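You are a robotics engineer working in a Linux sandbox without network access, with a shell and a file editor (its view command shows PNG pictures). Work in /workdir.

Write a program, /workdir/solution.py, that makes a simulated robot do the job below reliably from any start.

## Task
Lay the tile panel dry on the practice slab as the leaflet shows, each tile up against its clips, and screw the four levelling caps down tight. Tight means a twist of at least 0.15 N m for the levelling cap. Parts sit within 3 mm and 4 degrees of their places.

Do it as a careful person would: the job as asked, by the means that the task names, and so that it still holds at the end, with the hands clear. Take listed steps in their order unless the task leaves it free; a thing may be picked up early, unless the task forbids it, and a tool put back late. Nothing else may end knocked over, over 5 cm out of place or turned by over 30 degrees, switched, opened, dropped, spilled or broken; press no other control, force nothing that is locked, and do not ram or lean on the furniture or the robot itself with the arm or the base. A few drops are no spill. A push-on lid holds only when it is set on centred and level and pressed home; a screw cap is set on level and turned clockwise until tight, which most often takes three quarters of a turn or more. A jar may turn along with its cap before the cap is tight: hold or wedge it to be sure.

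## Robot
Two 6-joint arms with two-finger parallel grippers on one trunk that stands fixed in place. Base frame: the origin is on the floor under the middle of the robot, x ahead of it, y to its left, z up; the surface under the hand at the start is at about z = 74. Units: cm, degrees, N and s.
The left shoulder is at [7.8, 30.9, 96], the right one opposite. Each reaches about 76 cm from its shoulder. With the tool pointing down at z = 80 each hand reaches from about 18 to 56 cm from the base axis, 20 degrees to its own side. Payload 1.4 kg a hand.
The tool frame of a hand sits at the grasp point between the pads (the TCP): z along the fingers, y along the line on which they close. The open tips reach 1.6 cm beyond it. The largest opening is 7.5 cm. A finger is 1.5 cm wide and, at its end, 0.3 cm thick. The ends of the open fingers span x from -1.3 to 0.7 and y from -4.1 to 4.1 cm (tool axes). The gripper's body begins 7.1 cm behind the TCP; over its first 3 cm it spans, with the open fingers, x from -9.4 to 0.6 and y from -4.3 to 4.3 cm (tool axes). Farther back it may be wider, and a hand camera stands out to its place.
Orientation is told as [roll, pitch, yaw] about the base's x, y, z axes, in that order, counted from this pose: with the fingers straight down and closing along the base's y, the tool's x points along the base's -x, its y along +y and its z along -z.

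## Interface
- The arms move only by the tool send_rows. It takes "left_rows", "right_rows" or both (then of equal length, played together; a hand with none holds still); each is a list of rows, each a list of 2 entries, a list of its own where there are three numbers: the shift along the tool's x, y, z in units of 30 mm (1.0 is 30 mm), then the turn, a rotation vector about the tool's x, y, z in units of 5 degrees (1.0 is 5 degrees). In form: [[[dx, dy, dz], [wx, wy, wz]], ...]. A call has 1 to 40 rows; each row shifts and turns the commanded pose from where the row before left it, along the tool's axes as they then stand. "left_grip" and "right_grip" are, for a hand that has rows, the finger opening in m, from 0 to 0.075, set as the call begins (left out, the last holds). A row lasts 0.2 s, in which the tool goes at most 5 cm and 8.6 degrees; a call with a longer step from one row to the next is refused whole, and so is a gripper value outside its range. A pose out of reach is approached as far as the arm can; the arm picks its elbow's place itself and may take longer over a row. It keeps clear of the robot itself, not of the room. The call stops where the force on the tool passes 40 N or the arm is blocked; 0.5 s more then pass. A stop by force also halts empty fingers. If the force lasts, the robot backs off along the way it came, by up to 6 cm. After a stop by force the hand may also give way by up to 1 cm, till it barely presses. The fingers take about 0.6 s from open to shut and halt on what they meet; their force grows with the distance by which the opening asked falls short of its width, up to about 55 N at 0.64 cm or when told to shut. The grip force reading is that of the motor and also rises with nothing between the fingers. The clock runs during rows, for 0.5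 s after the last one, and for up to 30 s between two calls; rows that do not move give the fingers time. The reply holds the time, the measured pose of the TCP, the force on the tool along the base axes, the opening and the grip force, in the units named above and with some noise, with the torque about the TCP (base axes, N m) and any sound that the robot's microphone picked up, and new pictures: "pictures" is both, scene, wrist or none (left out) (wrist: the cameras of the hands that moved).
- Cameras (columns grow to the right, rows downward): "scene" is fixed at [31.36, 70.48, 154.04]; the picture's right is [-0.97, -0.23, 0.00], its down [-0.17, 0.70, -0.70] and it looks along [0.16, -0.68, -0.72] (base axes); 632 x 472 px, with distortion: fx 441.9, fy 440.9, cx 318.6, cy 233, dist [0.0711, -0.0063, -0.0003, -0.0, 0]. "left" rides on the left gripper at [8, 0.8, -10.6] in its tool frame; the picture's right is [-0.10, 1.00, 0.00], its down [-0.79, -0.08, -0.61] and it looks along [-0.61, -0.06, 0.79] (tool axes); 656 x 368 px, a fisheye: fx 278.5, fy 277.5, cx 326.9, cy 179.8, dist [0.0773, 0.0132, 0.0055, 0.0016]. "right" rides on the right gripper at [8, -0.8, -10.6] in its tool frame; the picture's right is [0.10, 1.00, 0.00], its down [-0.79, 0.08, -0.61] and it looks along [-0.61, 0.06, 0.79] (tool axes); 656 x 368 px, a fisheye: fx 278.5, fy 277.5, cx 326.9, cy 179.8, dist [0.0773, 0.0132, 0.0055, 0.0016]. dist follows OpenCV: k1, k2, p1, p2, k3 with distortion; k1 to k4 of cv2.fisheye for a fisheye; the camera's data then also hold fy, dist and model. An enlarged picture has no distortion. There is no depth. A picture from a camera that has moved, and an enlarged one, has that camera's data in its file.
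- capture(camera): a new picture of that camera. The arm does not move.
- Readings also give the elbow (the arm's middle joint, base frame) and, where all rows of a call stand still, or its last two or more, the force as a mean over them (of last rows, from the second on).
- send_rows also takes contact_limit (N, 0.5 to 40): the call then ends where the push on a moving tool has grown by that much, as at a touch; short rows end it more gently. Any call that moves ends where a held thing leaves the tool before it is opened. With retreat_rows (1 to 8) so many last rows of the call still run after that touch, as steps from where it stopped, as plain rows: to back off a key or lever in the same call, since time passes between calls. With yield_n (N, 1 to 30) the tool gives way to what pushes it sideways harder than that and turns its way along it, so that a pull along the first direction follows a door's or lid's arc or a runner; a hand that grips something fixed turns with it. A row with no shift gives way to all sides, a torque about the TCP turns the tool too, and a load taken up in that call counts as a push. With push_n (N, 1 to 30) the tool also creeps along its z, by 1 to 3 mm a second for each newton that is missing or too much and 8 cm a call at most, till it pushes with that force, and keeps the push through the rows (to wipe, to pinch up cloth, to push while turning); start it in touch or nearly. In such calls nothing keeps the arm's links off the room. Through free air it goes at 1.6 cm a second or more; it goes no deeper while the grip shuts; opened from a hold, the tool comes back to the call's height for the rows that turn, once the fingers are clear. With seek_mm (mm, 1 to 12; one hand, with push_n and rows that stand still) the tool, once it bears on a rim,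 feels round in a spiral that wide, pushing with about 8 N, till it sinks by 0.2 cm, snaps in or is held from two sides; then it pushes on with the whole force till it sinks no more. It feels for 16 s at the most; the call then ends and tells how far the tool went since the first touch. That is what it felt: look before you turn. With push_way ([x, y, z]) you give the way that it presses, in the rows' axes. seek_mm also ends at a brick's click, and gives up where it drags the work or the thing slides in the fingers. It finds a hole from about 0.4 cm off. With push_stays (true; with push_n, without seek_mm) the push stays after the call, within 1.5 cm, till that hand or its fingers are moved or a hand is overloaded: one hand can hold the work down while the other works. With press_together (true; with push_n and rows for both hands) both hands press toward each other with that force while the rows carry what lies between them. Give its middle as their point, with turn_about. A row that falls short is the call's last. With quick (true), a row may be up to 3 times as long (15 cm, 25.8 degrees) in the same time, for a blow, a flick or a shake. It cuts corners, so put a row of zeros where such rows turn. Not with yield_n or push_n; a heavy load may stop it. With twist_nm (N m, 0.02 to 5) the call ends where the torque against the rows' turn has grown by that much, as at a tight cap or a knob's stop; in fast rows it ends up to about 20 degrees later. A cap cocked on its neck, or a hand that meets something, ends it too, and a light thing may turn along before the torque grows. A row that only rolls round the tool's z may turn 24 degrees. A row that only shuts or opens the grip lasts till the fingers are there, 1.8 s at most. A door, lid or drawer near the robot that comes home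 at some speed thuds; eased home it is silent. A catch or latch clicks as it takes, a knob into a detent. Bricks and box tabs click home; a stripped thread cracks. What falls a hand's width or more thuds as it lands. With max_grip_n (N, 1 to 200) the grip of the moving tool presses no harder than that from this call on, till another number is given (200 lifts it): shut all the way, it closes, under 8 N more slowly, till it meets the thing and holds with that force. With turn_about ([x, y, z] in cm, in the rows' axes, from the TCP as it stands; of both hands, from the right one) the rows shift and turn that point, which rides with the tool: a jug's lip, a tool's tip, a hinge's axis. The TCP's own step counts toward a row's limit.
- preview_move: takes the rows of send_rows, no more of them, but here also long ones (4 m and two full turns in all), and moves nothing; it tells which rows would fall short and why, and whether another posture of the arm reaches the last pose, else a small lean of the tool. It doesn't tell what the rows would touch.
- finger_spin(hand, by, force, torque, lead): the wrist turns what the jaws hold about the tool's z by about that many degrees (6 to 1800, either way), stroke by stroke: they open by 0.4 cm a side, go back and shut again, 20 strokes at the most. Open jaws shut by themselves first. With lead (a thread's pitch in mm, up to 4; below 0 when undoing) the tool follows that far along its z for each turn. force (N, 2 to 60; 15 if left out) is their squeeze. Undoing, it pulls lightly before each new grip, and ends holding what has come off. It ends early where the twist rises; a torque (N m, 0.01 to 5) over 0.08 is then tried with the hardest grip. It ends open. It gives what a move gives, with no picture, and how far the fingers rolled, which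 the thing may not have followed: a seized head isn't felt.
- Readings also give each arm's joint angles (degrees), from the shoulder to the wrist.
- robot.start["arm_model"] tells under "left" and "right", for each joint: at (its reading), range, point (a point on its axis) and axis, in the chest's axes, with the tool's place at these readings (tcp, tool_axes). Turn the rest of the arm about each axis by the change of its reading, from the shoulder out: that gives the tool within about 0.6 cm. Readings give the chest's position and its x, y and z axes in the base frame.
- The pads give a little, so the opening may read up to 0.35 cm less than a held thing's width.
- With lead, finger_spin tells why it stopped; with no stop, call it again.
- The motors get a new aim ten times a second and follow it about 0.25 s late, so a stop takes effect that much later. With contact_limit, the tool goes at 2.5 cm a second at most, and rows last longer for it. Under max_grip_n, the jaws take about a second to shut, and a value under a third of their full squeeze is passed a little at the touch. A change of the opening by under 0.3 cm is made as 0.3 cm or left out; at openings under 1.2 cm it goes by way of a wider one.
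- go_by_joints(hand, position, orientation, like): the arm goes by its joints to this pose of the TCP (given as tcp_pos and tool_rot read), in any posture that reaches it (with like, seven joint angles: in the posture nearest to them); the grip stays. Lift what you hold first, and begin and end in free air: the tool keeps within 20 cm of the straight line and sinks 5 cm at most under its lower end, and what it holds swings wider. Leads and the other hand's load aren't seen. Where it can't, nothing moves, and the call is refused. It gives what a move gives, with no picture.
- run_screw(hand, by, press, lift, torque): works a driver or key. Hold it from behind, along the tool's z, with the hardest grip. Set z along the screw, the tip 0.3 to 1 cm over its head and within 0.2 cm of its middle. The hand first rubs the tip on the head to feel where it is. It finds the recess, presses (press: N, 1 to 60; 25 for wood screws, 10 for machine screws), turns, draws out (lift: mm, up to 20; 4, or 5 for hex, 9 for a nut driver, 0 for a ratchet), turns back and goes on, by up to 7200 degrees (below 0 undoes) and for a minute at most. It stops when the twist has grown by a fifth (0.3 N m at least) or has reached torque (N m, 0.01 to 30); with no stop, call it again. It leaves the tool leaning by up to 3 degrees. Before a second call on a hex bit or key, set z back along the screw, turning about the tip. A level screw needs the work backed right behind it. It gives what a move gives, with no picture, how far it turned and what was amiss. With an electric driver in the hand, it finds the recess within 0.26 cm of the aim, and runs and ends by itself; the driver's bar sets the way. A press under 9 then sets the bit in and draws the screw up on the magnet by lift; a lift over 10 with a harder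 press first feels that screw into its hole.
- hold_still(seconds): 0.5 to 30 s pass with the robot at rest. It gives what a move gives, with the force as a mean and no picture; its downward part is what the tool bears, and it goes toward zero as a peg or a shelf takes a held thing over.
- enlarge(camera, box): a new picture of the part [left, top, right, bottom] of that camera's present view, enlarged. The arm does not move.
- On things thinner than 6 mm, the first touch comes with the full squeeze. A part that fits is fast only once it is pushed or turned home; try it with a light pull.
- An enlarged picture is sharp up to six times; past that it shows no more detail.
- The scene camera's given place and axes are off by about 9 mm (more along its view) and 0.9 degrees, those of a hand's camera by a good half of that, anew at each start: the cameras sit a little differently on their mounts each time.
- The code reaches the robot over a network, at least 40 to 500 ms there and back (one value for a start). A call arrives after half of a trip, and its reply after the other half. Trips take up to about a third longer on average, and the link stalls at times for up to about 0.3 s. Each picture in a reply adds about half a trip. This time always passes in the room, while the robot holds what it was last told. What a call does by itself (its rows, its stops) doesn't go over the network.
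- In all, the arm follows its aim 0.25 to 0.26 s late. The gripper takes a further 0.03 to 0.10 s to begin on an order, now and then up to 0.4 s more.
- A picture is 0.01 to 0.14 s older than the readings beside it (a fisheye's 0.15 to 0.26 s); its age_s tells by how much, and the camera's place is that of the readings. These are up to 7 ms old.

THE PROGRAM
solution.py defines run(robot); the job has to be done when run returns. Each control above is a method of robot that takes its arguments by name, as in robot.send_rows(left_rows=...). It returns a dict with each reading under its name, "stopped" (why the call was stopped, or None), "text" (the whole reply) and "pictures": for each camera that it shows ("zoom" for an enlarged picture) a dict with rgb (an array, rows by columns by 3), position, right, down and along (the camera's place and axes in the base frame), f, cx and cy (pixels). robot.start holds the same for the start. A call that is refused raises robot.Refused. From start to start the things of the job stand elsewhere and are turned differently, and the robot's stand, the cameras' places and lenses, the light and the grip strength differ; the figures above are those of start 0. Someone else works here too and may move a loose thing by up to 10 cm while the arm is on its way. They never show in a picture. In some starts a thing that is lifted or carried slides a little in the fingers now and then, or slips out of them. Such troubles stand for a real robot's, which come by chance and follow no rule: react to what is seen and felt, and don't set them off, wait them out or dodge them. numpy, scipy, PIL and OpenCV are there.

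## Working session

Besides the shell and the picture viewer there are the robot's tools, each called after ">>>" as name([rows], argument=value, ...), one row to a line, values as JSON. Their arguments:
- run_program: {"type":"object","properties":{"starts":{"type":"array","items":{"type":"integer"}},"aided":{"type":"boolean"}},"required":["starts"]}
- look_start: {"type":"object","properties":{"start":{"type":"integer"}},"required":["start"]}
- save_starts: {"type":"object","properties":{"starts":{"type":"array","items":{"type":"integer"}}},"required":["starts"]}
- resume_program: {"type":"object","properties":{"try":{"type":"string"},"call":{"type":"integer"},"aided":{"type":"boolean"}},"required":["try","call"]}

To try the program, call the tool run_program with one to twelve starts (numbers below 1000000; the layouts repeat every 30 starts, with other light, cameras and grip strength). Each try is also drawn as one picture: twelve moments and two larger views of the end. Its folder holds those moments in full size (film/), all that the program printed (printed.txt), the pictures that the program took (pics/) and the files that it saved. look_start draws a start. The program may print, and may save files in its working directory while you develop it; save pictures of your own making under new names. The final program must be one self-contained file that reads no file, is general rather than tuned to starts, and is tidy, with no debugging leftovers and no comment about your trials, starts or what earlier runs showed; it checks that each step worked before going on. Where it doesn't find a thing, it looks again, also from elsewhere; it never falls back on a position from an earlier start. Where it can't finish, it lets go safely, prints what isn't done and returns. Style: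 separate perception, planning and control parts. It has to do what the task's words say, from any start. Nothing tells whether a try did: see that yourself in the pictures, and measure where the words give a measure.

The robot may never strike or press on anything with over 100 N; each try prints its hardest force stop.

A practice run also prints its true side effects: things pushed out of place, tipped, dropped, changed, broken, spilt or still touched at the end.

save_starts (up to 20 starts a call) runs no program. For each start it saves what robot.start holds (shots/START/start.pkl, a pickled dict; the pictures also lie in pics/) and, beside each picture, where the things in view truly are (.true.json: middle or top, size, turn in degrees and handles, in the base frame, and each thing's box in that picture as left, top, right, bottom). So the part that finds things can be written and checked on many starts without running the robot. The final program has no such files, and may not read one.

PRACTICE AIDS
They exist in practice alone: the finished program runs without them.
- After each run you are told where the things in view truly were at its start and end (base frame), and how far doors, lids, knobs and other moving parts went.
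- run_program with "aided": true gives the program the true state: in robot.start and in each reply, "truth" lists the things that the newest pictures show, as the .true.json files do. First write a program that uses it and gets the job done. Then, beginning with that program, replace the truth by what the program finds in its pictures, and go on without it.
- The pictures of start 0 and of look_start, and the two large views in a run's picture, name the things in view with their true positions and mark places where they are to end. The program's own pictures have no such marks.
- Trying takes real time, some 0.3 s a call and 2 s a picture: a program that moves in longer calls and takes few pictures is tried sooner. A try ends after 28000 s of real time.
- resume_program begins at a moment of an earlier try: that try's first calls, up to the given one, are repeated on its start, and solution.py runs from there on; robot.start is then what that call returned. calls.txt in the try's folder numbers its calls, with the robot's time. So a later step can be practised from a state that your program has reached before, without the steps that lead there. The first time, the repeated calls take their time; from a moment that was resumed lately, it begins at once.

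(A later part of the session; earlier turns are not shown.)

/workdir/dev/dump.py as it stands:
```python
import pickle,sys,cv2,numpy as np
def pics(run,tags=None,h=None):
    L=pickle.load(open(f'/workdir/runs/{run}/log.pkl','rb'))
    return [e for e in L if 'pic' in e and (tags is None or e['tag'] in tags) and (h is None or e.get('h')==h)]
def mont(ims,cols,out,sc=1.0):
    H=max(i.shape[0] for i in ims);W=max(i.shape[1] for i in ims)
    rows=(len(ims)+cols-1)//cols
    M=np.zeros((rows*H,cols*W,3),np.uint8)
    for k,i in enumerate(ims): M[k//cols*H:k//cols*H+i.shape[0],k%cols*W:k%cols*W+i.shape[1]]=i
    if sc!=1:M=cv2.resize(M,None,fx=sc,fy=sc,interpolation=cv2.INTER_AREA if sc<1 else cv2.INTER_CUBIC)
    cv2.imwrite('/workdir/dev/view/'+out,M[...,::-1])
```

>>> run_program(starts=[24,0,2])

```text
start 24: the program ran to its end; ended at 1188 s after 623 calls; force stops 0; side effects: none; picture: runs/012_start24/film.png
truly, at the start (base frame, cm): black brick tile middle [32.4, -28.8, 75.7], turned 0.0 degrees; white brick tile middle [34.3, 36.0, 75.7], turned 0.0 degrees; white brick tile middle [47.0, 44.0, 75.7], turned 2.0 degrees; white brick tile middle [26.7, -37.2, 75.7], turned -7.0 degrees; green brick tile middle [34.3, 44.0, 75.7], turned 0.0 degrees; green brick tile middle [34.3, 28.0, 75.7], turned 2.0 degrees; white brick tile middle [47.0, 28.0, 75.7], turned -2.0 degrees; green brick tile middle [47.0, 36.0, 75.7], turned 0.0 degrees; green brick tile middle [32.1, -20.8, 75.7], turned 4.0 degrees; levelling clip middle [45.0, -20.4, 76.8], turned 88.0 degrees; levelling clip middle [42.5, -25.5, 76.8], turned 2.0 degrees; levelling clip middle [45.3, -31.2, 76.8], turned -69.0 degrees; levelling clip middle [42.9, -37.1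, 76.8], turned 2.0 degrees; edge trim middle [49.6, -28.2, 75.9], turned 2.0 degrees; edge trim middle [54.0, -34.9, 75.9], turned 10.0 degrees; levelling cap middle [57.0, 45.0, 76.9], turned -90.0 degrees
truly, at the end (base frame, cm): black brick tile middle [45.0, 4.0, 76.7], turned 90.0 degrees; white brick tile middle [45.0, -6.3, 76.7], turned -90.0 degrees; white brick tile middle [50.3, 4.0, 76.7], turned -90.0 degrees; white brick tile middle [39.7, 4.0, 76.7], turned 90.0 degrees; green brick tile middle [50.2, 14.3, 76.7], turned -90.0 degrees; green brick tile middle [39.8, -6.3, 76.7], turned -90.0 degrees; white brick tile middle [44.9, 14.4, 76.7], turned -89.0 degrees; green brick tile middle [39.7, 14.3, 76.7], turned -90.0 degrees; green brick tile middle [50.3, -6.3, 76.7], turned 90.0 degrees; levelling clip middle [42.4, 9.2, 77.5], turned 90.0 degrees; levelling clip middle [47.6, 9.1, 77.5], turned 90.0 degrees; levelling clip middle [47.7, -1.2, 77.5], turned 90.0 degrees; levelling clip middle [42.4, -1.2, 77.5], turned 90.0 degrees; edge trim middle [45.1, -12.0, 76.5], turned -90.0 degrees; edge trim middle [45.1, 20.0, 76.5], turned 90.0 degrees; levelling cap middle [57.0, 45.0, 76.9], turned -90.0 degrees
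07 -0.19 -0.32 -0.04] sd [0.05 0.01 0.04 0.36 0.23 0.46] True
#557 the green tile in the near row at y = -10: left [-10.6  24.1   0.7] yaw2 t9 r0 cost 1.0
   at 0 [ 0.24  0.08  0.04 -0.02 -0.16 -0.14]
   width 4.94 5.0
   #562 grip 0.74 0.80 [-0.03 -0.03 -0.05  0.42  0.26  0.2 ] True
   #565 grip 0.72 0.79 [ 0.14  0.01 -0.04 -0.27 -0.83 -0.24] True
  #565 put True [ -6.  -10.6   1.7] yaw-90 t10 r0 0.5 [0. 1. 0.]
   hover [-0.31  0.16 -0.21 -0.73  0.03 -0.08]
   level 1.0 rise -0.19 [-0.16  0.14 -0.2  -0.01  0.23 -0.04]
   level -0.2 rise 0.09 [-0.09  0.11  0.09  0.   -0.05 -0.05]
   slide [ 0.   0.8 -1.2] miss [-0.04  0.01  0.07] [-0.09 -0.32  0.11]
   slide [ 0.   0.8 -1.2] miss [0.01 0.05 0.08] [-0.36  0.02  0.09]
   #571 grip 0.88 0.74 [ 0.1   0.01 -0.05 -0.05 -0.69 -0.26] True
   seen [-0.    0.15  0.17 -1.05  0.01  0.29]
   #577 inspect None True 0.87 [-0.73 -0.1   0.23 -0.39 -0.17  0.37] sd [0.01 0.04 0.08 0.42 1.06 0.13] False
  #577 push ('left', '[-9.8 -9.4  1.9] yaw-0 t27 r0', np.float64(0.7))
   at 0 [-0.14 -0.1  -0.03 -0.18  0.21 -0.22]
   pushed 1.0 [-0.09  0.1  -0.22  0.16 -0.01  0.11]
   #587 inspect None True 0.67 [-0.03  0.06  0.08  0.22 -0.36  0.4 ] sd [0.05 0.01 0.04 0.33 0.22 0.43] True
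#591 the white tile in the near row at y = 0: right [-18.5 -41.2   0.8] yaw-7 t10 r-0 cost 0.7
   at 0 [-0.11  0.03  0.1  -0.27  0.11 -0.4 ]
   width 4.94 5.0
   #596 grip 0.93 0.80 [-0.06  0.   -0.01 -0.33 -0.04 -0.42] True
   #599 grip 0.77 0.80 [-0.01  0.    0.02 -0.09 -0.01  0.02] True
  #599 put True [-6.1 -0.3  1.8] yaw90 t9 r-0 0.5 [0. 1. 0.]
   hover [ 0.04  0.45  0.18  0.51  0.03 -0.05]
   level 1.0 rise 0.26 [ 0.16  0.34  0.22  0.4  -0.17 -0.12]
   level -0.2 rise 0.05 [ 0.15  0.19  0.02  0.23 -0.27  0.11]
   slide [ 0.   0.8 -1.2] miss [0.08 0.11 0.08] [-0.43 -0.16 -0.3 ]
   slide [ 0.   0.8 -1.2] miss [-0.    0.22  0.07] [-0.28  0.03 -0.1 ]
   #605 grip 0.92 0.79 [ 0.01 -0.   -0.    0.06 -0.14  0.02] True
   seen [ 0.08  0.16  0.1  -0.12 -0.04 -0.12]
   #611 inspect None True 0.92 [-0.67  0.19  0.02  0.5  -0.1  -0.2 ] sd [0.01 0.04 0.08 0.35 0.59 0.12] False
  #611 push ('left', '[-9.7  0.   1.9] yaw-0 t27 r0', np.float64(0.6))
   at 0 [ 0.01 -0.09 -0.04  0.11 -0.07 -0.15]
   pushed 1.0 [-0.08 -0.01 -0.14  0.03  0.05  0.01]
   #622 inspect None True 0.95 [ 0.    0.05  0.01  0.01 -0.19  0.18] sd [0.05 0.01 0.04 0.27 0.25 0.33] True
Not done: the cap at x = 3, y = 5, the cap at x = 3, y = -5, the cap at x = -3, y = 5, the cap at x = -3, y = -5

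start 0: the program ran to its end; ended at 501 s after 333 calls; force stops 0; side effects: tp trim0 is still touched; picture: runs/012_start0/film.png
truly, at the start (base frame, cm): black brick tile middle [42.3, -33.3, 75.7], turned -1.0 degrees; white brick tile middle [44.3, 30.4, 75.7], turned -1.0 degrees; white brick tile middle [57.1, 38.3, 75.7], turned 1.0 degrees; white brick tile middle [39.3, -42.2, 75.7], turned -36.0 degrees; green brick tile middle [44.4, 38.4, 75.7], turned -1.0 degrees; green brick tile middle [38.7, 19.8, 75.7], turned -86.0 degrees; white brick tile middle [56.9, 22.3, 75.7], turned -3.0 degrees; green brick tile middle [57.0, 30.3, 75.7], turned -1.0 degrees; green brick tile middle [42.1, -25.3, 75.7], turned 3.0 degrees; levelling clip middle [52.3, -24.4, 76.8], turned 1.0 degrees; levelling clip middle [52.4, -30.2, 76.8], turned 1.0 degrees; levelling clip middle [52.5, -35.9, 76.8], turned 1.0 degrees; levelling clip middle [50.8, -44.4, 76.8], turned 74.0 degrees; edge trim middle [61.7, -43.9, 75.9], turned -173.0 degrees; edge trim middle [65.0, -32.8, 75.9], turned 1.0 degrees; levelling cap middle [67.1, 39.1, 76.9], turned -91.0 degrees
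truly, at the end (base frame, cm): black brick tile middle [42.3, -33.3, 75.7], turned -1.0 degrees; white brick tile middle [44.3, 30.4, 75.7], turned -1.0 degrees; white brick tile middle [57.1, 38.3, 75.7], turned 1.0 degrees; white brick tile middle [39.3, -42.2, 75.7], turned -36.0 degrees; green brick tile middle [44.4, 38.4, 75.7], turned -1.0 degrees; green brick tile middle [38.7, 19.8, 75.7], turned -86.0 degrees; white brick tile middle [56.9, 22.3, 75.7], turned -3.0 degrees; green brick tile middle [57.0, 30.3, 75.7], turned -1.0 degrees; green brick tile middle [42.1, -25.3, 75.7], turned 3.0 degrees; levelling clip middle [52.3, -24.4, 76.8], turned 1.0 degrees; levelling clip middle [52.4, -30.2, 76.8], turned 1.0 degrees; levelling clip middle [52.5, -35.9, 76.8], turned 1.0 degrees; levelling clip middle [50.8, -44.4, 76.8], turned 74.0 degrees; edge trim middle [32.1, 42.0, 94.3], turned 85.0 degrees; edge trim middle [65.0, -32.8, 75.9], turned 1.0 degrees; levelling cap middle [67.1, 39.1, 76.9], turned -91.0 degrees
3 0.1 ] [ 1.26 -1.17  0.31]
   #298 grip 0.92 0.36 [ 0.01  0.    0.01 -0.01  0.11  0.  ] True
  #298 put True [-4.4 16.1  2. ] yaw0 t11 r0 0.0 [1. 1. 0.]
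   hover [ 0.03  0.18  0.04  0.11  0.05 -0.23]
   level 0.9 rise 0.11 [ 0.15  0.12  0.1  -0.03 -0.11 -0.18]
   level -0.2 rise -0.05 [ 0.07  0.13 -0.09 -0.07 -0.26 -0.19]
   slide [ 0.8  0.  -1.2] miss [ 0.31  0.36 -0.39] [ 0.45 -0.01 -0.01]
   slide [ 0.8  0.  -1.2] miss [ 0.36  0.44 -0.06] [ 0.29 -0.04  0.22]
   #307 grip 0.92 0.36 [-0.    0.   -0.   -0.01 -0.03 -0.01] True
  #307 put True [-4.4 16.1  2. ] yaw0 t11 r0 0.0 [1. 1. 0.]
   hover [-0.12  0.08 -0.06 -0.14  0.08 -0.03]
   level 0.9 rise -0.26 [-0.4   0.12 -0.37  0.02  0.8  -0.07]
   level -0.2 rise -0.29 [-0.11  0.04 -0.35  0.01  0.4  -0.1 ]
   slide [ 0.8  0.  -1.2] miss [ 0.23  0.33 -0.31] [ 0.1  -0.12  0.15]
   slide [ 0.8  0.  -1.2] miss [ 0.38  0.41 -0.05] [ 0.24 -0.1   0.04]
   #316 grip 0.92 0.36 [-0.   -0.   -0.    0.01  0.    0.01] True
  #316 put True [-4.4 16.1  2. ] yaw0 t11 r0 0.0 [1. 1. 0.]
   hover [-0.02  0.23 -0.19  0.16  0.27 -0.01]
   level 0.9 rise 0.06 [ 0.12  0.15  0.06 -0.01  0.04 -0.05]
   level -0.2 rise -0.10 [ 0.12  0.14 -0.12  0.    0.1  -0.07]
   slide [ 0.8  0.  -1.2] miss [ 0.25  0.22 -0.41] [-0.06  0.15  0.03]
   slide [ 0.8  0.  -1.2] miss [ 0.45  0.44 -0.03] [ 0.37 -0.37  0.28]
   #325 grip 0.92 0.36 [ 0.   -0.   -0.    0.01 -0.02 -0.  ] True
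  #325 put True [-4.4 16.1  2. ] yaw0 t11 r0 0.0 [1. 1. 0.]
   hover [0.12 0.09 0.01 0.15 0.13 0.07]
   level 0.9 rise 0.20 [ 0.25  0.01  0.18 -0.01 -0.16  0.03]
   level -0.2 rise -0.21 [ 0.22 -0.01 -0.22  0.02 -0.03 -0.02]
   slide [ 0.8  0.  -1.2] miss [ 0.26  0.26 -0.4 ] [-0.02 -0.02  0.04]
   slide [ 0.8  0.  -1.2] miss [ 0.32  0.36 -0.06] [ 0.13 -0.26  0.22]
   slide [ 0.8  0.8 -1.2] miss [0.88 0.79 0.14] [ 1.3  -1.38  0.5 ]
Not done: the edge trim at y = 16, the edge trim at y = -16, the clip at x = 3, y = 5, the clip at x = 3, y = -5, the clip at x = -3, y = 5, the clip at x = -3, y = -5, the white tile in the middle row at y = 10, the black tile in the middle row at y = 0, the white tile in the middle row at y = -10, the green tile in the far row at y = 10, the white tile in the far row at y = 0, the green tile in the far row at y = -10, the green tile in the near row at y = 10, the white tile in the near row at y = 0, the green tile in the near row at y = -10, the cap at x = 3, y = 5, the cap at x = 3, y = -5, the cap at x = -3, y = 5, the cap at x = -3, y = -5

start 2: the program ran to its end; ended at 840 s after 476 calls; force stops 0; side effects: none; picture: runs/012_start2/film.png
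truly, at the start (base frame, cm): black brick tile middle [42.2, -37.2, 75.7], turned -2.0 degrees; white brick tile middle [44.3, 26.0, 75.7], turned 0.0 degrees; white brick tile middle [57.0, 34.0, 75.7], turned 2.0 degrees; white brick tile middle [37.6, -47.6, 75.7], turned 131.0 degrees; green brick tile middle [44.3, 34.0, 75.7], turned 0.0 degrees; green brick tile middle [44.3, 18.0, 75.7], turned 2.0 degrees; white brick tile middle [57.0, 18.0, 75.7], turned -2.0 degrees; green brick tile middle [57.0, 26.0, 75.7], turned 0.0 degrees; green brick tile middle [42.2, -29.2, 75.7], turned 2.0 degrees; levelling clip middle [52.3, -27.3, 76.8], turned 84.0 degrees; levelling clip middle [52.4, -34.3, 76.8], turned 0.0 degrees; levelling clip middle [52.4, -40.1, 76.8], turned 0.0 degrees; levelling clip middle [49.5, -46.1, 76.8], turned -180.0 degrees; edge trim middle [58.2, -34.7, 75.9], turned -166.0 degrees; edge trim middle [64.9, -37.2, 75.9], turned 0.0 degrees; levelling cap middle [67.0, 35.0, 76.9], turned -90.0 degrees
truly, at the end (base frame, cm): black brick tile middle [54.9, -6.1, 76.7], turned 90.0 degrees; white brick tile middle [60.3, -6.0, 76.7], turned -89.0 degrees; white brick tile middle [54.9, 4.4, 76.7], turned -89.0 degrees; white brick tile middle [54.9, -16.4, 76.7], turned -90.0 degrees; green brick tile middle [44.3, 34.0, 75.7], turned 0.0 degrees; green brick tile middle [44.3, 18.0, 75.7], turned 2.0 degrees; white brick tile middle [57.0, 18.0, 75.7], turned -2.0 degrees; green brick tile middle [60.3, 4.2, 76.7], turned -90.0 degrees; green brick tile middle [43.5, -28.7, 75.7], turned 2.0 degrees; levelling clip middle [52.3, -0.9, 77.5], turned -90.0 degrees; levelling clip middle [57.6, -11.2, 77.5], turned 90.0 degrees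; levelling clip middle [52.3, -11.2, 77.5], turned 90.0 degrees; levelling clip middle [57.6, -0.9, 77.5], turned -90.0 degrees; edge trim middle [55.1, 9.9, 76.5], turned -90.0 degrees; edge trim middle [55.1, -22.0, 76.5], turned -90.0 degrees; levelling cap middle [67.0, 35.0, 76.9], turned -90.0 degrees
h ('left', '[8.7 9.4 1.8] yaw-0 t40 r0', np.float64(2.7))
   at 1 [ 0.05 -0.08 -0.11  0.06  0.    0.05]
   pushed 1.0 [ 0.05 -0.21  0.45 -0.1  -0.28  0.04]
   #380 inspect None True 1.0 [ 0.16 -0.11  0.09  0.15  0.17  0.11] sd [0.03 0.02 0.03 0.38 0.26 0.48] None
   #383 inspect -80 True 0.63 [ 0.24 -0.1   0.08  0.16  0.15 -0.06] sd [0.02 0.02 0.03 0.18 0.22 0.18] False
  #383 push ('left', '[8.1 9.4 1.8] yaw-0 t40 r0', np.float64(2.3))
   at 1 [ 0.17 -0.14 -0.02 -0.22 -0.3  -0.06]
   pushed 1.0 [ 0.04 -0.21  0.21 -0.08 -0.14  0.03]
   #394 inspect None True 0.97 [-0.07 -0.11  0.1   0.08  0.09  0.23] sd [0.03 0.02 0.03 0.33 0.24 0.42] True
#398 the green tile in the far row at y = -10: right [-13.1 -23.3   0.7] yaw2 t30 r0 cost 2.0
   at 1 [ 1.16 -0.66  0.7   0.27 -1.11 -0.48]
   width 6.3 5.0
#406 the green tile in the far row at y = -10: right [-14.7 -23.    0.8] yaw2 t18 r0 cost 2.5
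   at 1 [ 0.49 -0.58  0.68  0.12  0.47 -0.39]
   width 6.3 5.0
#414 the green tile in the far row at y = -10: right [-13.2 -22.9   0.8] yaw2 t18 r0 cost 1.9
   at 1 [ 0.46 -0.65  0.75 -0.17  0.63 -0.42]
   width 6.3 5.0
#422 the green tile in the far row at y = -10: right [-11.7 -22.8   0.7] yaw2 t19 r0 cost 1.9
   at 1 [ 0.54 -0.63  0.84 -0.32  0.63 -0.39]
   width 6.27 5.0
#430 the green tile in the far row at y = -10: right [-10.1 -22.7   0.8] yaw1 t-0 r0 cost 2.1
   at 1 [ 1.37 -0.72  0.74 -0.59 -1.53 -0.74]
   width 6.3 5.0
#438 the green tile in the far row at y = -10: right [-11.4 -22.7   0.7] yaw2 t-1 r0 cost 2.0
   at 1 [ 1.51 -0.72  0.78 -0.56 -2.19 -0.23]
   width 6.3 5.0
#446 the green tile in the far row at y = -10: right [-13.4 -22.7   0.8] yaw2 t30 r0 cost 2.0
   at 1 [ 0.74 -0.58 -0.23 -0.26 -0.17 -0.68]
   width 6.3 5.0
#454 the green tile in the far row at y = -10: right [-10.5 -22.6   0.8] yaw2 t30 r0 cost 2.0
   at 1 [ 0.63 -0.53 -0.31 -0.13 -0.08 -0.48]
   width 6.3 5.0
#462 the green tile in the far row at y = -10: right [-12.1 -22.6   0.8] yaw2 t38 r0 cost 2.1
   at 1 [ 0.84 -0.54 -0.18 -0.28 -0.4  -0.67]
   width 6.3 5.0
#470 the green tile in the far row at y = -10: right [-13.6 -22.7   0.8] yaw2 t38 r0 cost 2.2
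   at 1 [ 0.65 -0.43 -0.34 -0.06 -0.12 -0.53]
   width 6.3 5.0
Not done: the green tile in the far row at y = -10, the green tile in the near row at y = 10, the white tile in the near row at y = 0, the green tile in the near row at y = -10, the cap at x = 3, y = 5, the cap at x = 3, y = -5, the cap at x = -3, y = 5, the cap at x = -3, y = -5
```

View /workdir/runs/012_start24/film.png

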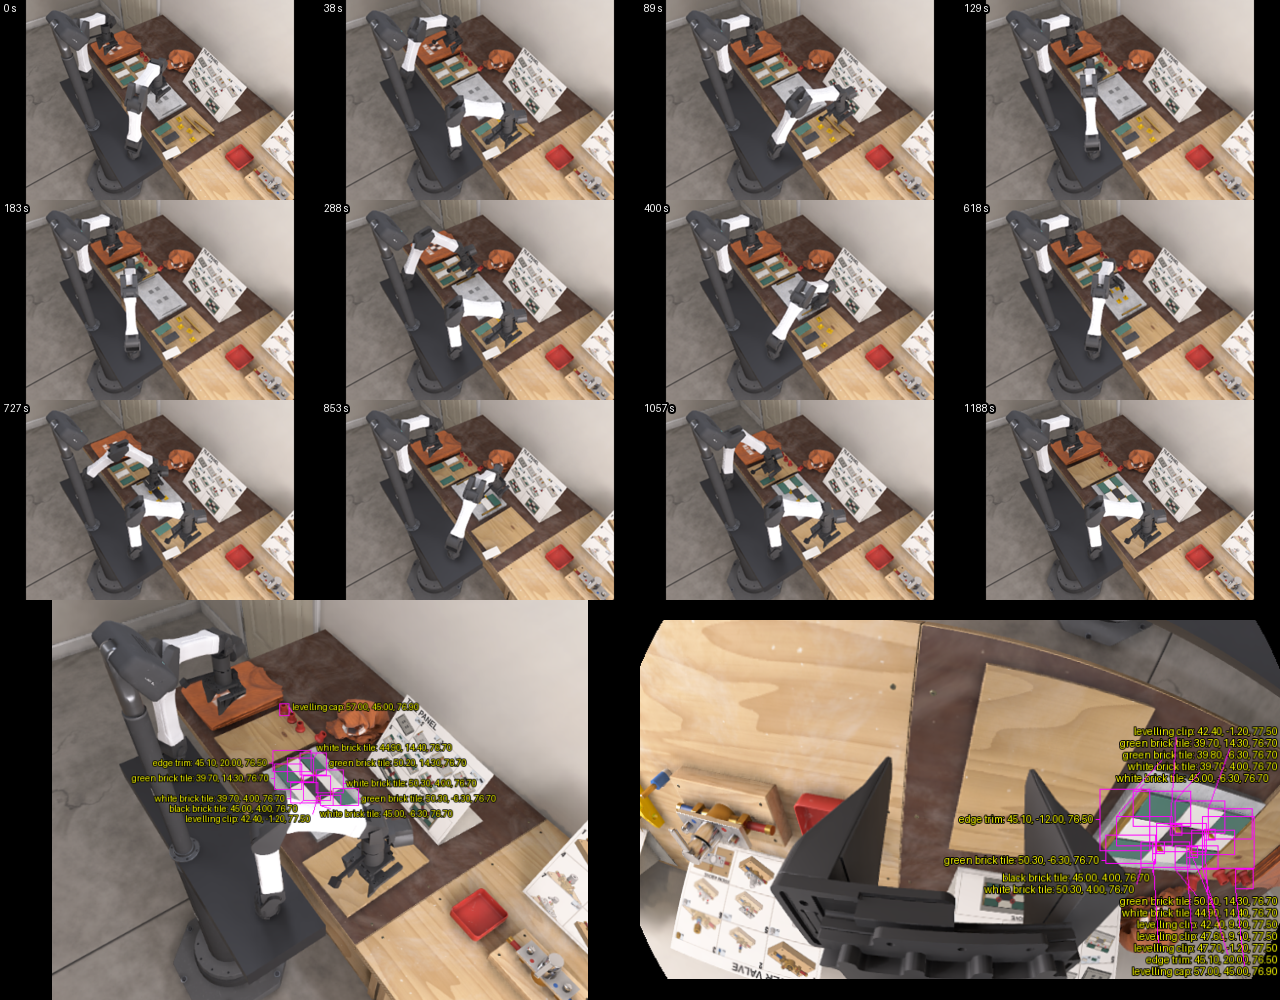

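```bash
cd /workdir && head -90 runs/012_start24/printed.txt | cut -c1-170
```

```text
#45 the edge trim at y = 16: right [  8.4 -34.5   1. ] yaw-80 t46 r0 cost 2.2
   at 1 [-0.07 -0.08  0.03 -0.14  0.2   0.05]
   width 0.87 1.0
   #51 grip 0.88 0.53 [-0.15  0.03 -0.07 -0.23 -0.94 -0.01] False
   #54 grip 0.80 0.53 [-0.   -0.01  0.01  0.07 -0.02  0.22] True
  #54 put True [-4.5 15.9  1.7] yaw0 t45 r3 0.6 [ 1. -1.  0.]
   hover [ 0.18  0.18  0.34  0.58 -0.59 -0.21]
   level 0.9 rise -0.11 [-0.12 -0.12 -0.13 -0.37  0.13 -0.07]
   level -0.2 rise 0.16 [-0.05  0.01  0.15 -0.19 -0.02  0.01]
   slide [ 0.8 -0.  -1.2] miss [ 0.13 -0.19 -0.05] [-0.18  0.11 -0.18]
   slide [ 0.8 -0.  -1.2] miss [ 0.22 -0.26 -0.09] [-0.54  0.03 -0.28]
   slide [ 0.8 -0.8 -1.2] miss [ 0.21 -0.01 -0.03] [ 0.38 -0.04 -0.16]
   slide [ 0.8 -0.8 -1.2] miss [ 0.42 -0.26  0.04] [ 0.48 -0.09 -0.36]
   #65 grip 0.93 0.53 [-0.06 -0.01 -0.02  0.06 -0.71  0.03] True
  #65 put True [-4.5 15.9  1.7] yaw0 t44 r3 0.6 [ 1. -1.  0.]
   hover [ 0.16 -0.13  0.24 -0.1  -1.1  -0.67]
   level 0.9 rise -0.22 [-0.13 -0.24 -0.23 -0.56  0.02 -0.2 ]
   level -0.2 rise 0.11 [-0.08 -0.16  0.09 -0.45  0.11  0.02]
   slide [ 0.8 -0.  -1.2] miss [ 0.22 -0.24  0.05] [-0.19  0.07 -0.19]
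   slide [ 0.8 -0.  -1.2] miss [ 0.31 -0.34  0.01] [-0.47  0.13 -0.2 ]
   slide [ 0.8 -0.8 -1.2] miss [ 0.43 -0.15 -0.  ] [ 0.5  -0.33 -0.34]
   #75 grip 0.96 0.53 [-0.01 -0.01 -0.    0.1  -0.22  0.06] True
  #75 put True [-4.5 15.9  1.7] yaw0 t44 r3 0.7 [ 1. -1.  0.]
   hover [-0.08 -0.08 -0.27  0.01 -0.14 -0.34]
   level 0.9 rise -0.18 [-0.19 -0.33 -0.22 -0.35  0.28 -0.23]
   level -0.2 rise 0.07 [-0.05 -0.13  0.04 -0.12  0.2   0.01]
   slide [ 0.8 -0.  -1.2] miss [ 0.19 -0.21 -0.01] [-0.05  0.13 -0.16]
   slide [ 0.8 -0.  -1.2] miss [ 0.22 -0.3   0.13] [-0.22  0.6  -0.11]
   slide [ 0.8 -0.8 -1.2] miss [ 0.37 -0.22  0.2 ] [ 0.4   0.01 -0.3 ]
   #85 grip 0.96 0.53 [-0.04  0.   -0.01 -0.05 -0.43  0.01] True
  #85 put True [-4.5 15.9  1.7] yaw0 t44 r3 0.7 [ 1. -1.  0.]
   hover [ 0.01 -0.    0.06 -0.03 -0.64 -0.03]
   level 0.9 rise 0.40 [ 0.03  0.04  0.36 -0.   -0.32 -0.17]
   level -0.2 rise 0.19 [-0.01 -0.09  0.18 -0.09  0.1  -0.17]
   slide [ 0.8 -0.  -1.2] miss [ 0.04 -0.24  0.08] [-0.22  0.18 -0.12]
   slide [ 0.8 -0.  -1.2] miss [ 0.23 -0.34  0.32] [-0.21  0.6  -0.27]
   slide [ 0.8 -0.8 -1.2] miss [ 0.41 -0.29  0.24] [ 0.07 -0.2  -0.04]
   #95 grip 0.96 0.53 [-0.01 -0.01 -0.    0.03 -0.12 -0.01] True
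  #95 put True [-4.6 15.9  1.7] yaw0 t44 r3 0.9 [ 1. -1.  0.]
   hover [ 0.03 -0.17  0.12 -0.21 -0.15 -0.24]
   level 0.9 rise 0.17 [-0.12 -0.06  0.16 -0.17  0.06 -0.01]
   level -0.2 rise 0.26 [-0.07  0.06  0.24  0.24 -0.12 -0.01]
   slide [ 0.8 -0.  -1.2] miss [ 0.21 -0.25 -0.  ] [-0.07  0.05 -0.09]
   slide [ 0.8 -0.  -1.2] miss [ 0.24 -0.34  0.22] [-0.28  0.69 -0.19]
   slide [ 0.8 -0.8 -1.2] miss [ 0.37 -0.27  0.26] [ 0.03  0.09 -0.05]
   #105 grip 0.74 0.53 [-0.02  0.   -0.02  0.04  0.09 -0.05] True
  #105 put False [ -7.4 -13.5   2. ] yaw0 t44 r-0 2.0 [0. 0. 0.]
   hover [-0.13 -0.24  0.55  0.    0.15 -0.06]
   level 0.9 rise 0.07 [-0.13 -0.12  0.01 -0.18  0.48 -0.08]
   level -0.2 rise 0.19 [ 0.12  0.    0.16  0.04 -0.2  -0.2 ]
   #109 grip 0.88 0.54 [-0.02 -0.01  0.   -0.04 -0.62  0.1 ] True
   seen [ 0.18 -0.06  0.16  0.21 -0.93 -0.39]
#117 the edge trim at y = 16: left [ -3.1 -13.6   2.3] yaw-0 t20 r-0 cost 0.1
   at 1 [ 0.09 -0.1   0.07 -0.36 -0.13 -0.12]
   width 0.87 1.0
   #123 grip 0.84 0.61 [ 0.01 -0.06  0.09  1.4  -0.76 -0.75] True
   #126 grip 0.94 0.61 [-0.03 -0.01  0.11  0.86 -1.54 -0.32] True
  #126 put True [-0.2 16.1  2.1] yaw-0 t18 r-1 0.0 [1. 1. 0.]
   hover [ 0.06 -0.08 -0.21 -0.85 -1.48  0.54]
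   level 0.9 rise 0.05 [-0.05  0.09  0.03  0.   -0.15  0.19]
   level -0.2 rise 0.10 [ 0.12  0.09  0.04  0.23 -0.48  0.1 ]
   slide [ 0.8  0.  -1.2] miss [0.24 0.16 0.1 ] [ 0.46 -0.33  0.06]
   slide [ 0.8  0.  -1.2] miss [0.24 0.16 0.05] [ 0.22 -0.18  0.25]
   slide [ 0.8  0.8 -1.2] miss [0.25 0.06 0.04] [-0.39 -0.23 -0.02]
   slide [ 0.8  0.8 -1.2] miss [0.32 0.15 0.04] [-0.25 -0.44 -0.08]
   #134 grip 0.99 0.63 [0.09 0.01 0.01 0.1  0.25 0.12] True
   seen [ 0.14 -0.    0.04 -0.35 -0.08 -0.32]
   #140 inspect None True 0.95 [-0.   -0.03 -0.2  -1.63  0.87 -0.33] sd [0.24 0.03 0.2  2.05 1.16 0.1 ] None
   #143 inspect -80 True 0.78 [ -0.08  -0.03   0.04 -39.62  -3.26  -0.06] sd [0.06 0.03 0.07 1.76 1.01 0.37] False
#146 the edge trim at y = 16: left [ 1.8 16.5  1.8] yaw0 t2 r-17 cost 3.3
   at 0 [ 0.09  0.01  0.14  0.   -0.36 -0.16]
   width 0.93 1.0
   #151 grip 1.00 0.51 [-0.04 -0.06  0.1   1.39 -0.93 -0.45] True
   #154 grip 0.94 0.51 [-0.04 -0.01  0.09  0.77 -0.9   0.02] True
  #154 put True [ 2.1 16.1  2.1] yaw-0 t-2 r-1 0.0 [1. 1. 0.]
   hover [-0.13 -0.14  0.01 -0.83 -1.    0.3 ]
   level 0.9 rise 0.06 [-0.27  0.01  0.03 -0.02  0.24  0.13]
   level -0.2 rise 0.51 [ 0.35 -0.07  0.41 -0.15 -0.77 -0.01]
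   #161 grip 0.97 0.51 [-0.02 -0.    0.05  0.43 -0.5   0.05] True
  #161 put True [ 2.1 16.1  2.1] yaw-0 t-2 r-0 0.0 [1. 1. 0.]
   hover [-0.03 -0.02  0.15 -0.46 -0.93  0.04]
   level 0.9 rise 0.16 [ 0.06  0.03  0.1  -0.02 -0.43  0.07]
   level -0.2 rise 0.32 [-0.05 -0.    0.27 -0.   -0.36  0.27]
   slide [ 0.8  0.  -1.2] miss [ 0.04 -0.01  0.3 ] [0.11 0.02 0.16]
   slide [ 0.8  0.  -1.2] miss [0.02 0.01 0.2 ] [-0.01 -0.15  0.03]
   slide [ 0.8  0.8 -1.2] miss [0.03 0.13 0.1 ] [-0.18 -0.33 -0.54]
   slide [ 0.8  0.8 -1.2] miss [0.07 0.15 0.03] [-0.3   0.08  0.08]
   #169 grip 0.75 0.51 [ 0.02  0.01 -0.04 -0.16  0.45  0.25] True
   seen [-0.14 -0.02  0.15 -0.16  0.72 -0.29]
   #175 inspect None True 0.7 [ 0.07  0.02  0.05 -0.09 -0.52 -0.14] sd [0.16 0.02 0.19 1.58 1.45 0.12] None
```

```bash
cd /workdir/dev && cat vw.py && cat lib.py | head -80 && sed -n 90,200p ../runs/012_start24/printed.txt | cut -c1-150
```

```text
exec(open('/workdir/dev/lib.py').read())
KINDS={k.name:k for k in STOCK}
def looks(run):
    """the looks of a run, with the notes that follow them"""
    R=records(run);o=[];pics=[]
    for e in R:
        if e[0]=='note':
            n=e[1]
            if n.get('tag')=='look':o.append(dict(n,n=e[2],pics=pics[-n['nv']:],notes=[]))
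            elif o and e[2]==o[-1]['n']:o[-1]['notes'].append(n)
        elif e[0] not in('refused','start'):pics+=list(e[2]['pictures'].values())
    return o
def mklook(d):
    l=Look([View(dict(p,rgb=cv2.imread(p['file'])[...,::-1].copy()),d['grey']) for p in d['pics']],d['eye'],d['tool'],d['w'],d['ok'])
    l.parts=[Part(KINDS[k],p,spread_of(.1,1),1,pl) for k,p,pl in d['parts']];return l
def show(run,ns,out,view=-1,cols=3,sc=.6,dots=True):
    L=looks(run);ims=[]
    for n in ns:
        d=min(L,key=lambda d:abs(d['n']-n));l=mklook(d);v=l.views[view];im=img(v)
        for t in d['notes']:
            if 'pose' in t and dots:drawres(im,KINDS[t['kind']],t['pose'],l,v,[p for p in l.parts if norm(p.pose[:3,3]-t['pose'][:3,3])>1.5])
        im=im[::-1,::-1].copy();cv2.putText(im,str(d['n']),(5,25),0,.9,(255,255,0),2);ims.append(im)
    mont(ims,cols,out,sc)
if __name__=='__main__':show(sys.argv[1],list(map(int,sys.argv[3:])),'a.png',-1 if 'z' in sys.argv[2] else 0,3 if 'z' in sys.argv[2] else 2,.66 if 'z' in sys.argv[2] else 1,'n' not in sys.argv[2])
import sys;sys.path.insert(0,"/workdir/dev")
import glob,pickle,time,sys,os
for f in sorted(glob.glob('/workdir/dev/src/*.py')): exec(compile(open(f).read(),f,'exec'))
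np.set_printoptions(precision=2,suppress=True,linewidth=170)
from dump import mont
def draw(im,kind,placed,look,view,others=(),col=(0,255,255),sc=1):
    vis=visible_edges(kind.shape,placed,look,others);t=Trace(kind,placed,look,view,vis,2)
    if t.count:
        for p,o in zip(t.pixels,t.outline):cv2.circle(im,tuple(int(round(((x+.5)*sc-.5)*8)) for x in p),8,col if o else (255,0,255),-1,cv2.LINE_AA,3)
def img(view,sc=1):
    im=np.clip(view.image*175,0,255).astype(np.uint8)
    return cv2.resize(im,None,fx=sc,fy=sc,interpolation=cv2.INTER_CUBIC) if sc!=1 else im.copy()
def drawres(im,kind,placed,look,view,others=(),sc=1):
    vis=visible_edges(kind.shape,placed,look,others);t=Trace(kind,placed,look,view,vis,3)
    if not t.count:return
    o,st=t.matches(np.zeros(t.count),2.2);noise=np.hypot(0.35,0.015*np.linalg.norm(t.gain,axis=1))
    for p,oo,s,n,ol in zip(t.pixels,o,st,noise,t.outline):
        col=((0,255,0) if ol else (0,200,255)) if abs(oo)<2.2*n and s>0.12 else (255,0,0) if s>0.12 else (255,0,255)
        cv2.circle(im,tuple(int(round(((x+.5)*sc-.5)*8)) for x in p),9,col,-1,cv2.LINE_AA,3)
def records(run):
    d=run if run.startswith('/') else '/workdir/runs/'+run;out=[];n=0
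    with open(d+'/rec.pkl','rb') as f:
        while True:
            try:e=pickle.load(f)
            except EOFError:break
            if e[0] not in('note','refused'):
                if e[0]!='start':n+=1
                e[2]['_n']=n;e[2]['_d']=d
            out.append(e)
    files={k:iter(sorted(glob.glob(f'{d}/pics/*_{k}.png'),key=lambda f:int(os.path.basename(f).split('_')[0]))) for k in('left','right','scene','zoom')}
    for e in out:
        if e[0] not in('note','refused'):
            for k,p in e[2]['pictures'].items():p['file']=next(files[k],None)
    return out
def with_rgb(r):
    r=dict(r);r['pictures']={k:dict(p,rgb=cv2.imread(p['file'])[...,::-1].copy()) for k,p in r['pictures'].items()};return r
class End(BaseException):pass
class Replay:
    class Refused(Exception):pass
    def __init__(s,run,stop=None):
        s.L=[e for e in records(run) if e[0]!='note'];s.start=with_rgb(s.L[0][2]);s.i=0;s.n=0;s.stop=stop
    def note(s,**kw):pass
    def __getattr__(s,name):
        def g(**kw):
            s.i+=1
            if s.i>=len(s.L) or (s.stop and s.n>=s.stop):raise End('end')
            e=s.L[s.i]
            if e[0]=='refused':raise s.Refused(e[2])
            if e[0]!=name:raise End(f'diverged at {s.n+1}: {name} vs {e[0]}')
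            s.n+=1;return with_rgb(e[2])
        return g
   #175 inspect None True 0.7 [ 0.07  0.02  0.05 -0.09 -0.52 -0.14] sd [0.16 0.02 0.19 1.58 1.45 0.12] None
   #178 inspect -80 True 0.83 [ 0.05  0.05  0.08  0.26 -0.41 -0.06] sd [0.03 0.02 0.04 0.97 0.38 0.14] True
#185 the edge trim at y = -16: right [  3.8 -32.2   0.8] yaw92 t0 r-33 cost 2.9
   at 1 [-0.12 -0.02  0.17 -0.1   0.03  0.03]
   width 0.89 1.0
   #191 grip 0.72 0.57 [-0.06  0.05 -0.05 -0.03  0.27 -0.02] False
   #194 grip 0.98 0.60 [-0.04 -0.06  0.1  -0.32 -3.04  0.27] True
  #194 put True [  0.  -16.1   2.1] yaw0 t-3 r3 0.0 [ 1. -1.  0.]
   hover [ 0.05 -0.18  0.08 -0.12 -3.23 -1.27]
   level 0.9 rise 0.33 [-0.03 -0.06  0.27 -0.39 -0.34  0.08]
   level -0.2 rise 0.44 [-0.17 -0.09  0.4  -0.37  0.22  0.12]
   slide [ 0.8 -0.  -1.2] miss [ 0.13 -0.18  0.06] [-0.13 -0.11 -0.13]
   slide [ 0.8 -0.  -1.2] miss [ 0.12 -0.2   0.07] [-0.4   0.18 -0.1 ]
   slide [ 0.8 -0.8 -1.2] miss [ 0.23 -0.09  0.07] [ 0.06 -0.08 -0.11]
   slide [ 0.8 -0.8 -1.2] miss [ 0.31 -0.27  0.15] [ 0.57 -0.35 -0.31]
   #202 grip 0.98 0.60 [-0.01  0.    0.01 -0.1  -0.04 -0.05] True
   seen [ 0.09 -0.11  0.14  0.54 -0.26 -0.03]
   #208 inspect None True 0.85 [ 0.17  0.08 -0.13  2.1  -0.98 -0.13] sd [0.07 0.02 0.13 1.61 0.93 0.11] None
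   #211 inspect -80 True 0.78 [ 0.09  0.03  0.09  0.75 -0.06 -0.04] sd [0.03 0.02 0.06 1.23 0.38 0.13] True
#214 the clip at x = 3, y = 5: right [ -2.9 -29.5   2. ] yaw2 t30 r0 cost 0.1
   at 0 [-0.1  -0.08  0.11 -0.05  0.33 -0.14]
   width 0.21 0.29
   #219 grip 0.87 0.66 [ 0.01 -0.   -0.08 -0.19 -0.18 -0.28] True
   #222 grip 0.93 0.66 [-0.   -0.    0.01 -0.02 -0.05 -0.  ] True
  #222 put True [2.4 4.4 3. ] yaw89 t35 r-6 0.0 [-1. -1.  0.]
   hover [-0.12 -0.11  0.21 -0.    0.35  0.02]
   level 0.9 rise 0.32 [-0.04 -0.09  0.31 -0.32  0.04 -0.07]
   level -0.2 rise -0.01 [-0.2  -0.07 -0.02 -0.39  0.02  0.17]
   slide [-0.8 -0.8 -1.2] miss [-0.12 -0.11 -0.09] [-0.22 -0.16  0.15]
   #227 grip 0.92 0.66 [-0.02 -0.01  0.03  0.13  0.09 -0.04] True
   seen [-0.07 -0.01 -0.02 -0.11 -0.42  0.18]
   #233 inspect None True 0.88 [-0.05 -0.04  0.07 -0.44  0.09  0.07] sd [0.01 0.02 0.02 0.55 0.25 0.27] True
#236 the clip at x = 3, y = -5: right [  0.2 -35.1   2.1] yaw-69 t10 r0 cost 0.0
   at 1 [ 0.06 -0.05  0.18 -0.34  0.07 -0.2 ]
   width 0.21 0.29
   #242 grip 0.94 0.69 [-0.03  0.01 -0.07 -0.13 -0.26 -0.07] False
   #245 grip 0.93 0.69 [ 0.02 -0.   -0.02  0.07 -0.04  0.02] True
  #245 put True [ 2.3 -5.6  3.2] yaw90 t16 r-6 0.0 [-1. -1.  0.]
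   hover [-0.08  0.07  0.15  0.18  0.16  0.06]
   level 0.9 rise 0.18 [-0.02  0.05  0.17 -0.01 -0.14  0.33]
   level -0.2 rise 0.04 [-0.04 -0.01  0.03 -0.2  -0.03  0.24]
   slide [-0.8 -0.8 -1.2] miss [-0.1  -0.07 -0.03] [-0.24 -0.14  0.13]
   #250 grip 0.93 0.69 [-0.02 -0.01  0.02  0.07 -0.06 -0.01] True
   seen [-0.07 -0.   -0.01 -0.07 -0.3   0.17]
   #256 inspect None True 0.95 [-0.1  -0.01  0.03  0.19 -0.11  0.1 ] sd [0.01 0.01 0.03 0.67 0.27 0.26] True
#259 the clip at x = -3, y = 5: right [ -0.  -24.7   2.1] yaw88 t20 r0 cost 0.1
   at 0 [-0.14  0.06  0.1  -0.1   0.08  0.08]
   width 0.21 0.29
   #264 grip 0.92 0.67 [-0.06  0.01 -0.03 -0.24 -0.27 -0.21] True
   #267 grip 0.93 0.69 [ 0.13 -0.01  0.19  0.12 -0.51  0.14] True
  #267 put True [-3.   4.7  3.2] yaw90 t25 r-6 0.0 [-1. -1.  0.]
   hover [ 0.08 -0.24 -0.19  0.03  0.16 -0.37]
   level 0.9 rise 0.12 [-0.16 -0.09  0.1  -0.29  0.39  0.  ]
   level -0.2 rise 0.07 [-0.05  0.06  0.07 -0.05  0.16  0.06]
   slide [-0.8 -0.8 -1.2] miss [-0.07 -0.2   0.02] [-0.48 -0.26  0.12]
   #272 grip 0.92 0.69 [-0.05 -0.01  0.1   0.1  -0.11 -0.07] True
   seen [-0.05 -0.02 -0.01 -0.3  -0.48  0.2 ]
   #278 inspect None True 0.92 [-0.08 -0.01  0.03 -0.09  0.13  0.02] sd [0.01 0.01 0.02 0.83 0.31 0.3 ] True
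#294 the clip at x = -3, y = -5: right [ -8.9 -41.1   2.2] yaw1 t0 r0 cost 0.1
   at 0 [-0.04 -0.07  0.13 -0.36  0.19 -0.2 ]
   width 0.21 0.29
   #299 grip 0.91 0.70 [-0.06  0.   -0.04 -0.07 -0.24 -0.09] True
   #302 grip 0.98 0.70 [ 0.    0.   -0.01 -0.01  0.    0.03] True
  #302 put True [-3.  -5.   3.1] yaw90 t-6 r-6 0.0 [-1.  1.  0.]
   hover [0.08 0.11 0.06 0.15 0.03 0.12]
   level 0.9 rise 0.27 [ 0.02  0.08  0.26  0.24 -0.11 -0.02]
   level -0.2 rise 0.10 [ 0.04  0.12  0.09  0.19 -0.06 -0.02]
   slide [-0.8  0.8 -1.2] miss [-0.19  0.2   0.04] [-0.29  0.21 -0.1 ]
   #307 grip 0.97 0.70 [ 0.01 -0.01 -0.01  0.16  0.07 -0.03] True
   seen [-0.05  0.03  0.08 -0.48 -0.03 -0.12]
   #313 inspect None True 0.97 [-0.05  0.04  0.03  0.26  0.    0.09] sd [0.01 0.01 0.06 0.61 0.3  0.26] True
#316 the black tile in the middle row at y = 0: right [-12.5 -32.7   0.7] yaw-0 t19 r-0 cost 0.5
   at 0 [-0.12  0.01  0.12 -0.06  0.41  0.14]
   width 4.94 5.0
   #321 grip 0.64 0.80 [-0.02  0.03 -0.13 -0.44 -0.29 -0.28] True
   #324 grip 0.83 0.82 [ 0.19 -0.02 -0.11  0.19 -0.81  0.29] True
  #324 put True [ 0.  -0.1  1.7] yaw90 t19 r-0 0.0 [ 0. -1.  0.]
   hover [-0.01 -0.07 -0.02  0.7  -0.16 -0.31]
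   level 2.3 rise 0.10 [-0.04  0.07  0.08  0.22  0.03  0.07]
   level 1.1 rise 0.24 [-0.    0.07  0.23  0.02 -0.21  0.22]
   level -0.2 rise 0.02 [-0.04  0.1   0.   -0.12  0.12 -0.02]
   slide [ 0.  -0.8 -1.2] miss [0.12 0.05 0.01] [ 0.07 -0.16  0.08]
   slide [ 0.  -0.8 -1.2] miss [ 0.16 -0.04 -0.02] [ 0.41 -0.11 -0.05]
   #331 grip 0.88 0.61 [ 0.01 -0.01 -0.02  0.13 -0.05  0.1 ] True
   seen [ 0.07 -0.01  0.05  0.48 -0.14 -0.12]
   #337 inspect None True 0.9 [ 0.05  0.1   0.02 -0.31  0.08  0.11] sd [0.01 0.05 0.08 0.34 0.77 0.2 ] True
#341 the white tile in the middle row at y = 10: left [ 2.  24.1  0.7] yaw-2 t0 r0 cost 0.0
   at 0 [-0.03  0.01  0.09  0.03 -0.21  0.06]
   width 4.94 5.0
   #346 grip 0.91 0.74 [-0.03  0.    0.03 -0.03 -0.06  0.06] True
   #349 grip 0.90 0.76 [-0.01  0.    0.01 -0.03 -0.08 -0.01] True
  #349 put True [-0.  10.5  1.8] yaw-90 t-1 r-0 0.0 [ 0. -1.  0.]
   hover [ 0.22  0.03  0.13 -0.23 -0.63  0.2 ]
   level 2.3 rise 0.00 [-0.1   0.13 -0.03  0.24  0.19  0.11]
   level 1.1 rise 0.17 [-0.13  0.12  0.13  0.31  0.31  0.05]
   level -0.2 rise 0.17 [-0.26  0.2   0.09  0.53  0.69 -0.  ]
   slide [ 0.  -0.8 -1.2] miss [-0.29  0.39  0.08] [0.67 1.03 0.15]
   slide [ 0.  -1.5 -1.2] miss [-0.3   0.36  0.08] [0.65 1.03 0.12]
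   slide [ 0.  -2.2 -1.2] miss [-0.3   0.31  0.08] [0.64 1.01 0.09]
   slide [ 0.  -2.9 -1.2] miss [-0.3   0.22  0.09] [ 0.62  0.96 -0.01]
   slide [ 0.  -0.8 -1.2] miss [-0.25  0.36  0.41] [ 2.43 -0.07 -0.31]
   slide [ 0.  -1.5 -1.2] miss [-0.27  0.28  0.45] [ 2.05 -0.27 -0.4 ]
   slide [ 0.  -2.2 -1.2] miss [-0.28  0.21  0.47] [ 1.84 -0.26 -0.49]
   slide [ 0.  -2.9 -1.2] miss [-0.29  0.18  0.49] [ 1.75 -0.24 -0.52]
   #362 grip 0.85 0.68 [-0.07 -0.01  0.03  0.2   0.93  0.09] True
   seen [-0.23  0.29  0.64  2.73  0.   -0.52]
   #368 inspect None True 0.99 [-0.19  0.46  0.41  5.79 -0.02 -0.94] sd [0.01 0.03 0.08 0.36 0.63 0.11] False
#371 the white tile in the middle row at y = 10: left [-0.2 10.7  2.1] yaw-91 t-6 r-0 cost 0.0
   at 0 [ 0.02 -0.08  0.1  -0.25 -0.23  0.07]
   width 4.94 5.0
   #376 grip 0.91 0.76 [ 0.09  0.   -0.04  0.05 -0.4   0.1 ] True
```

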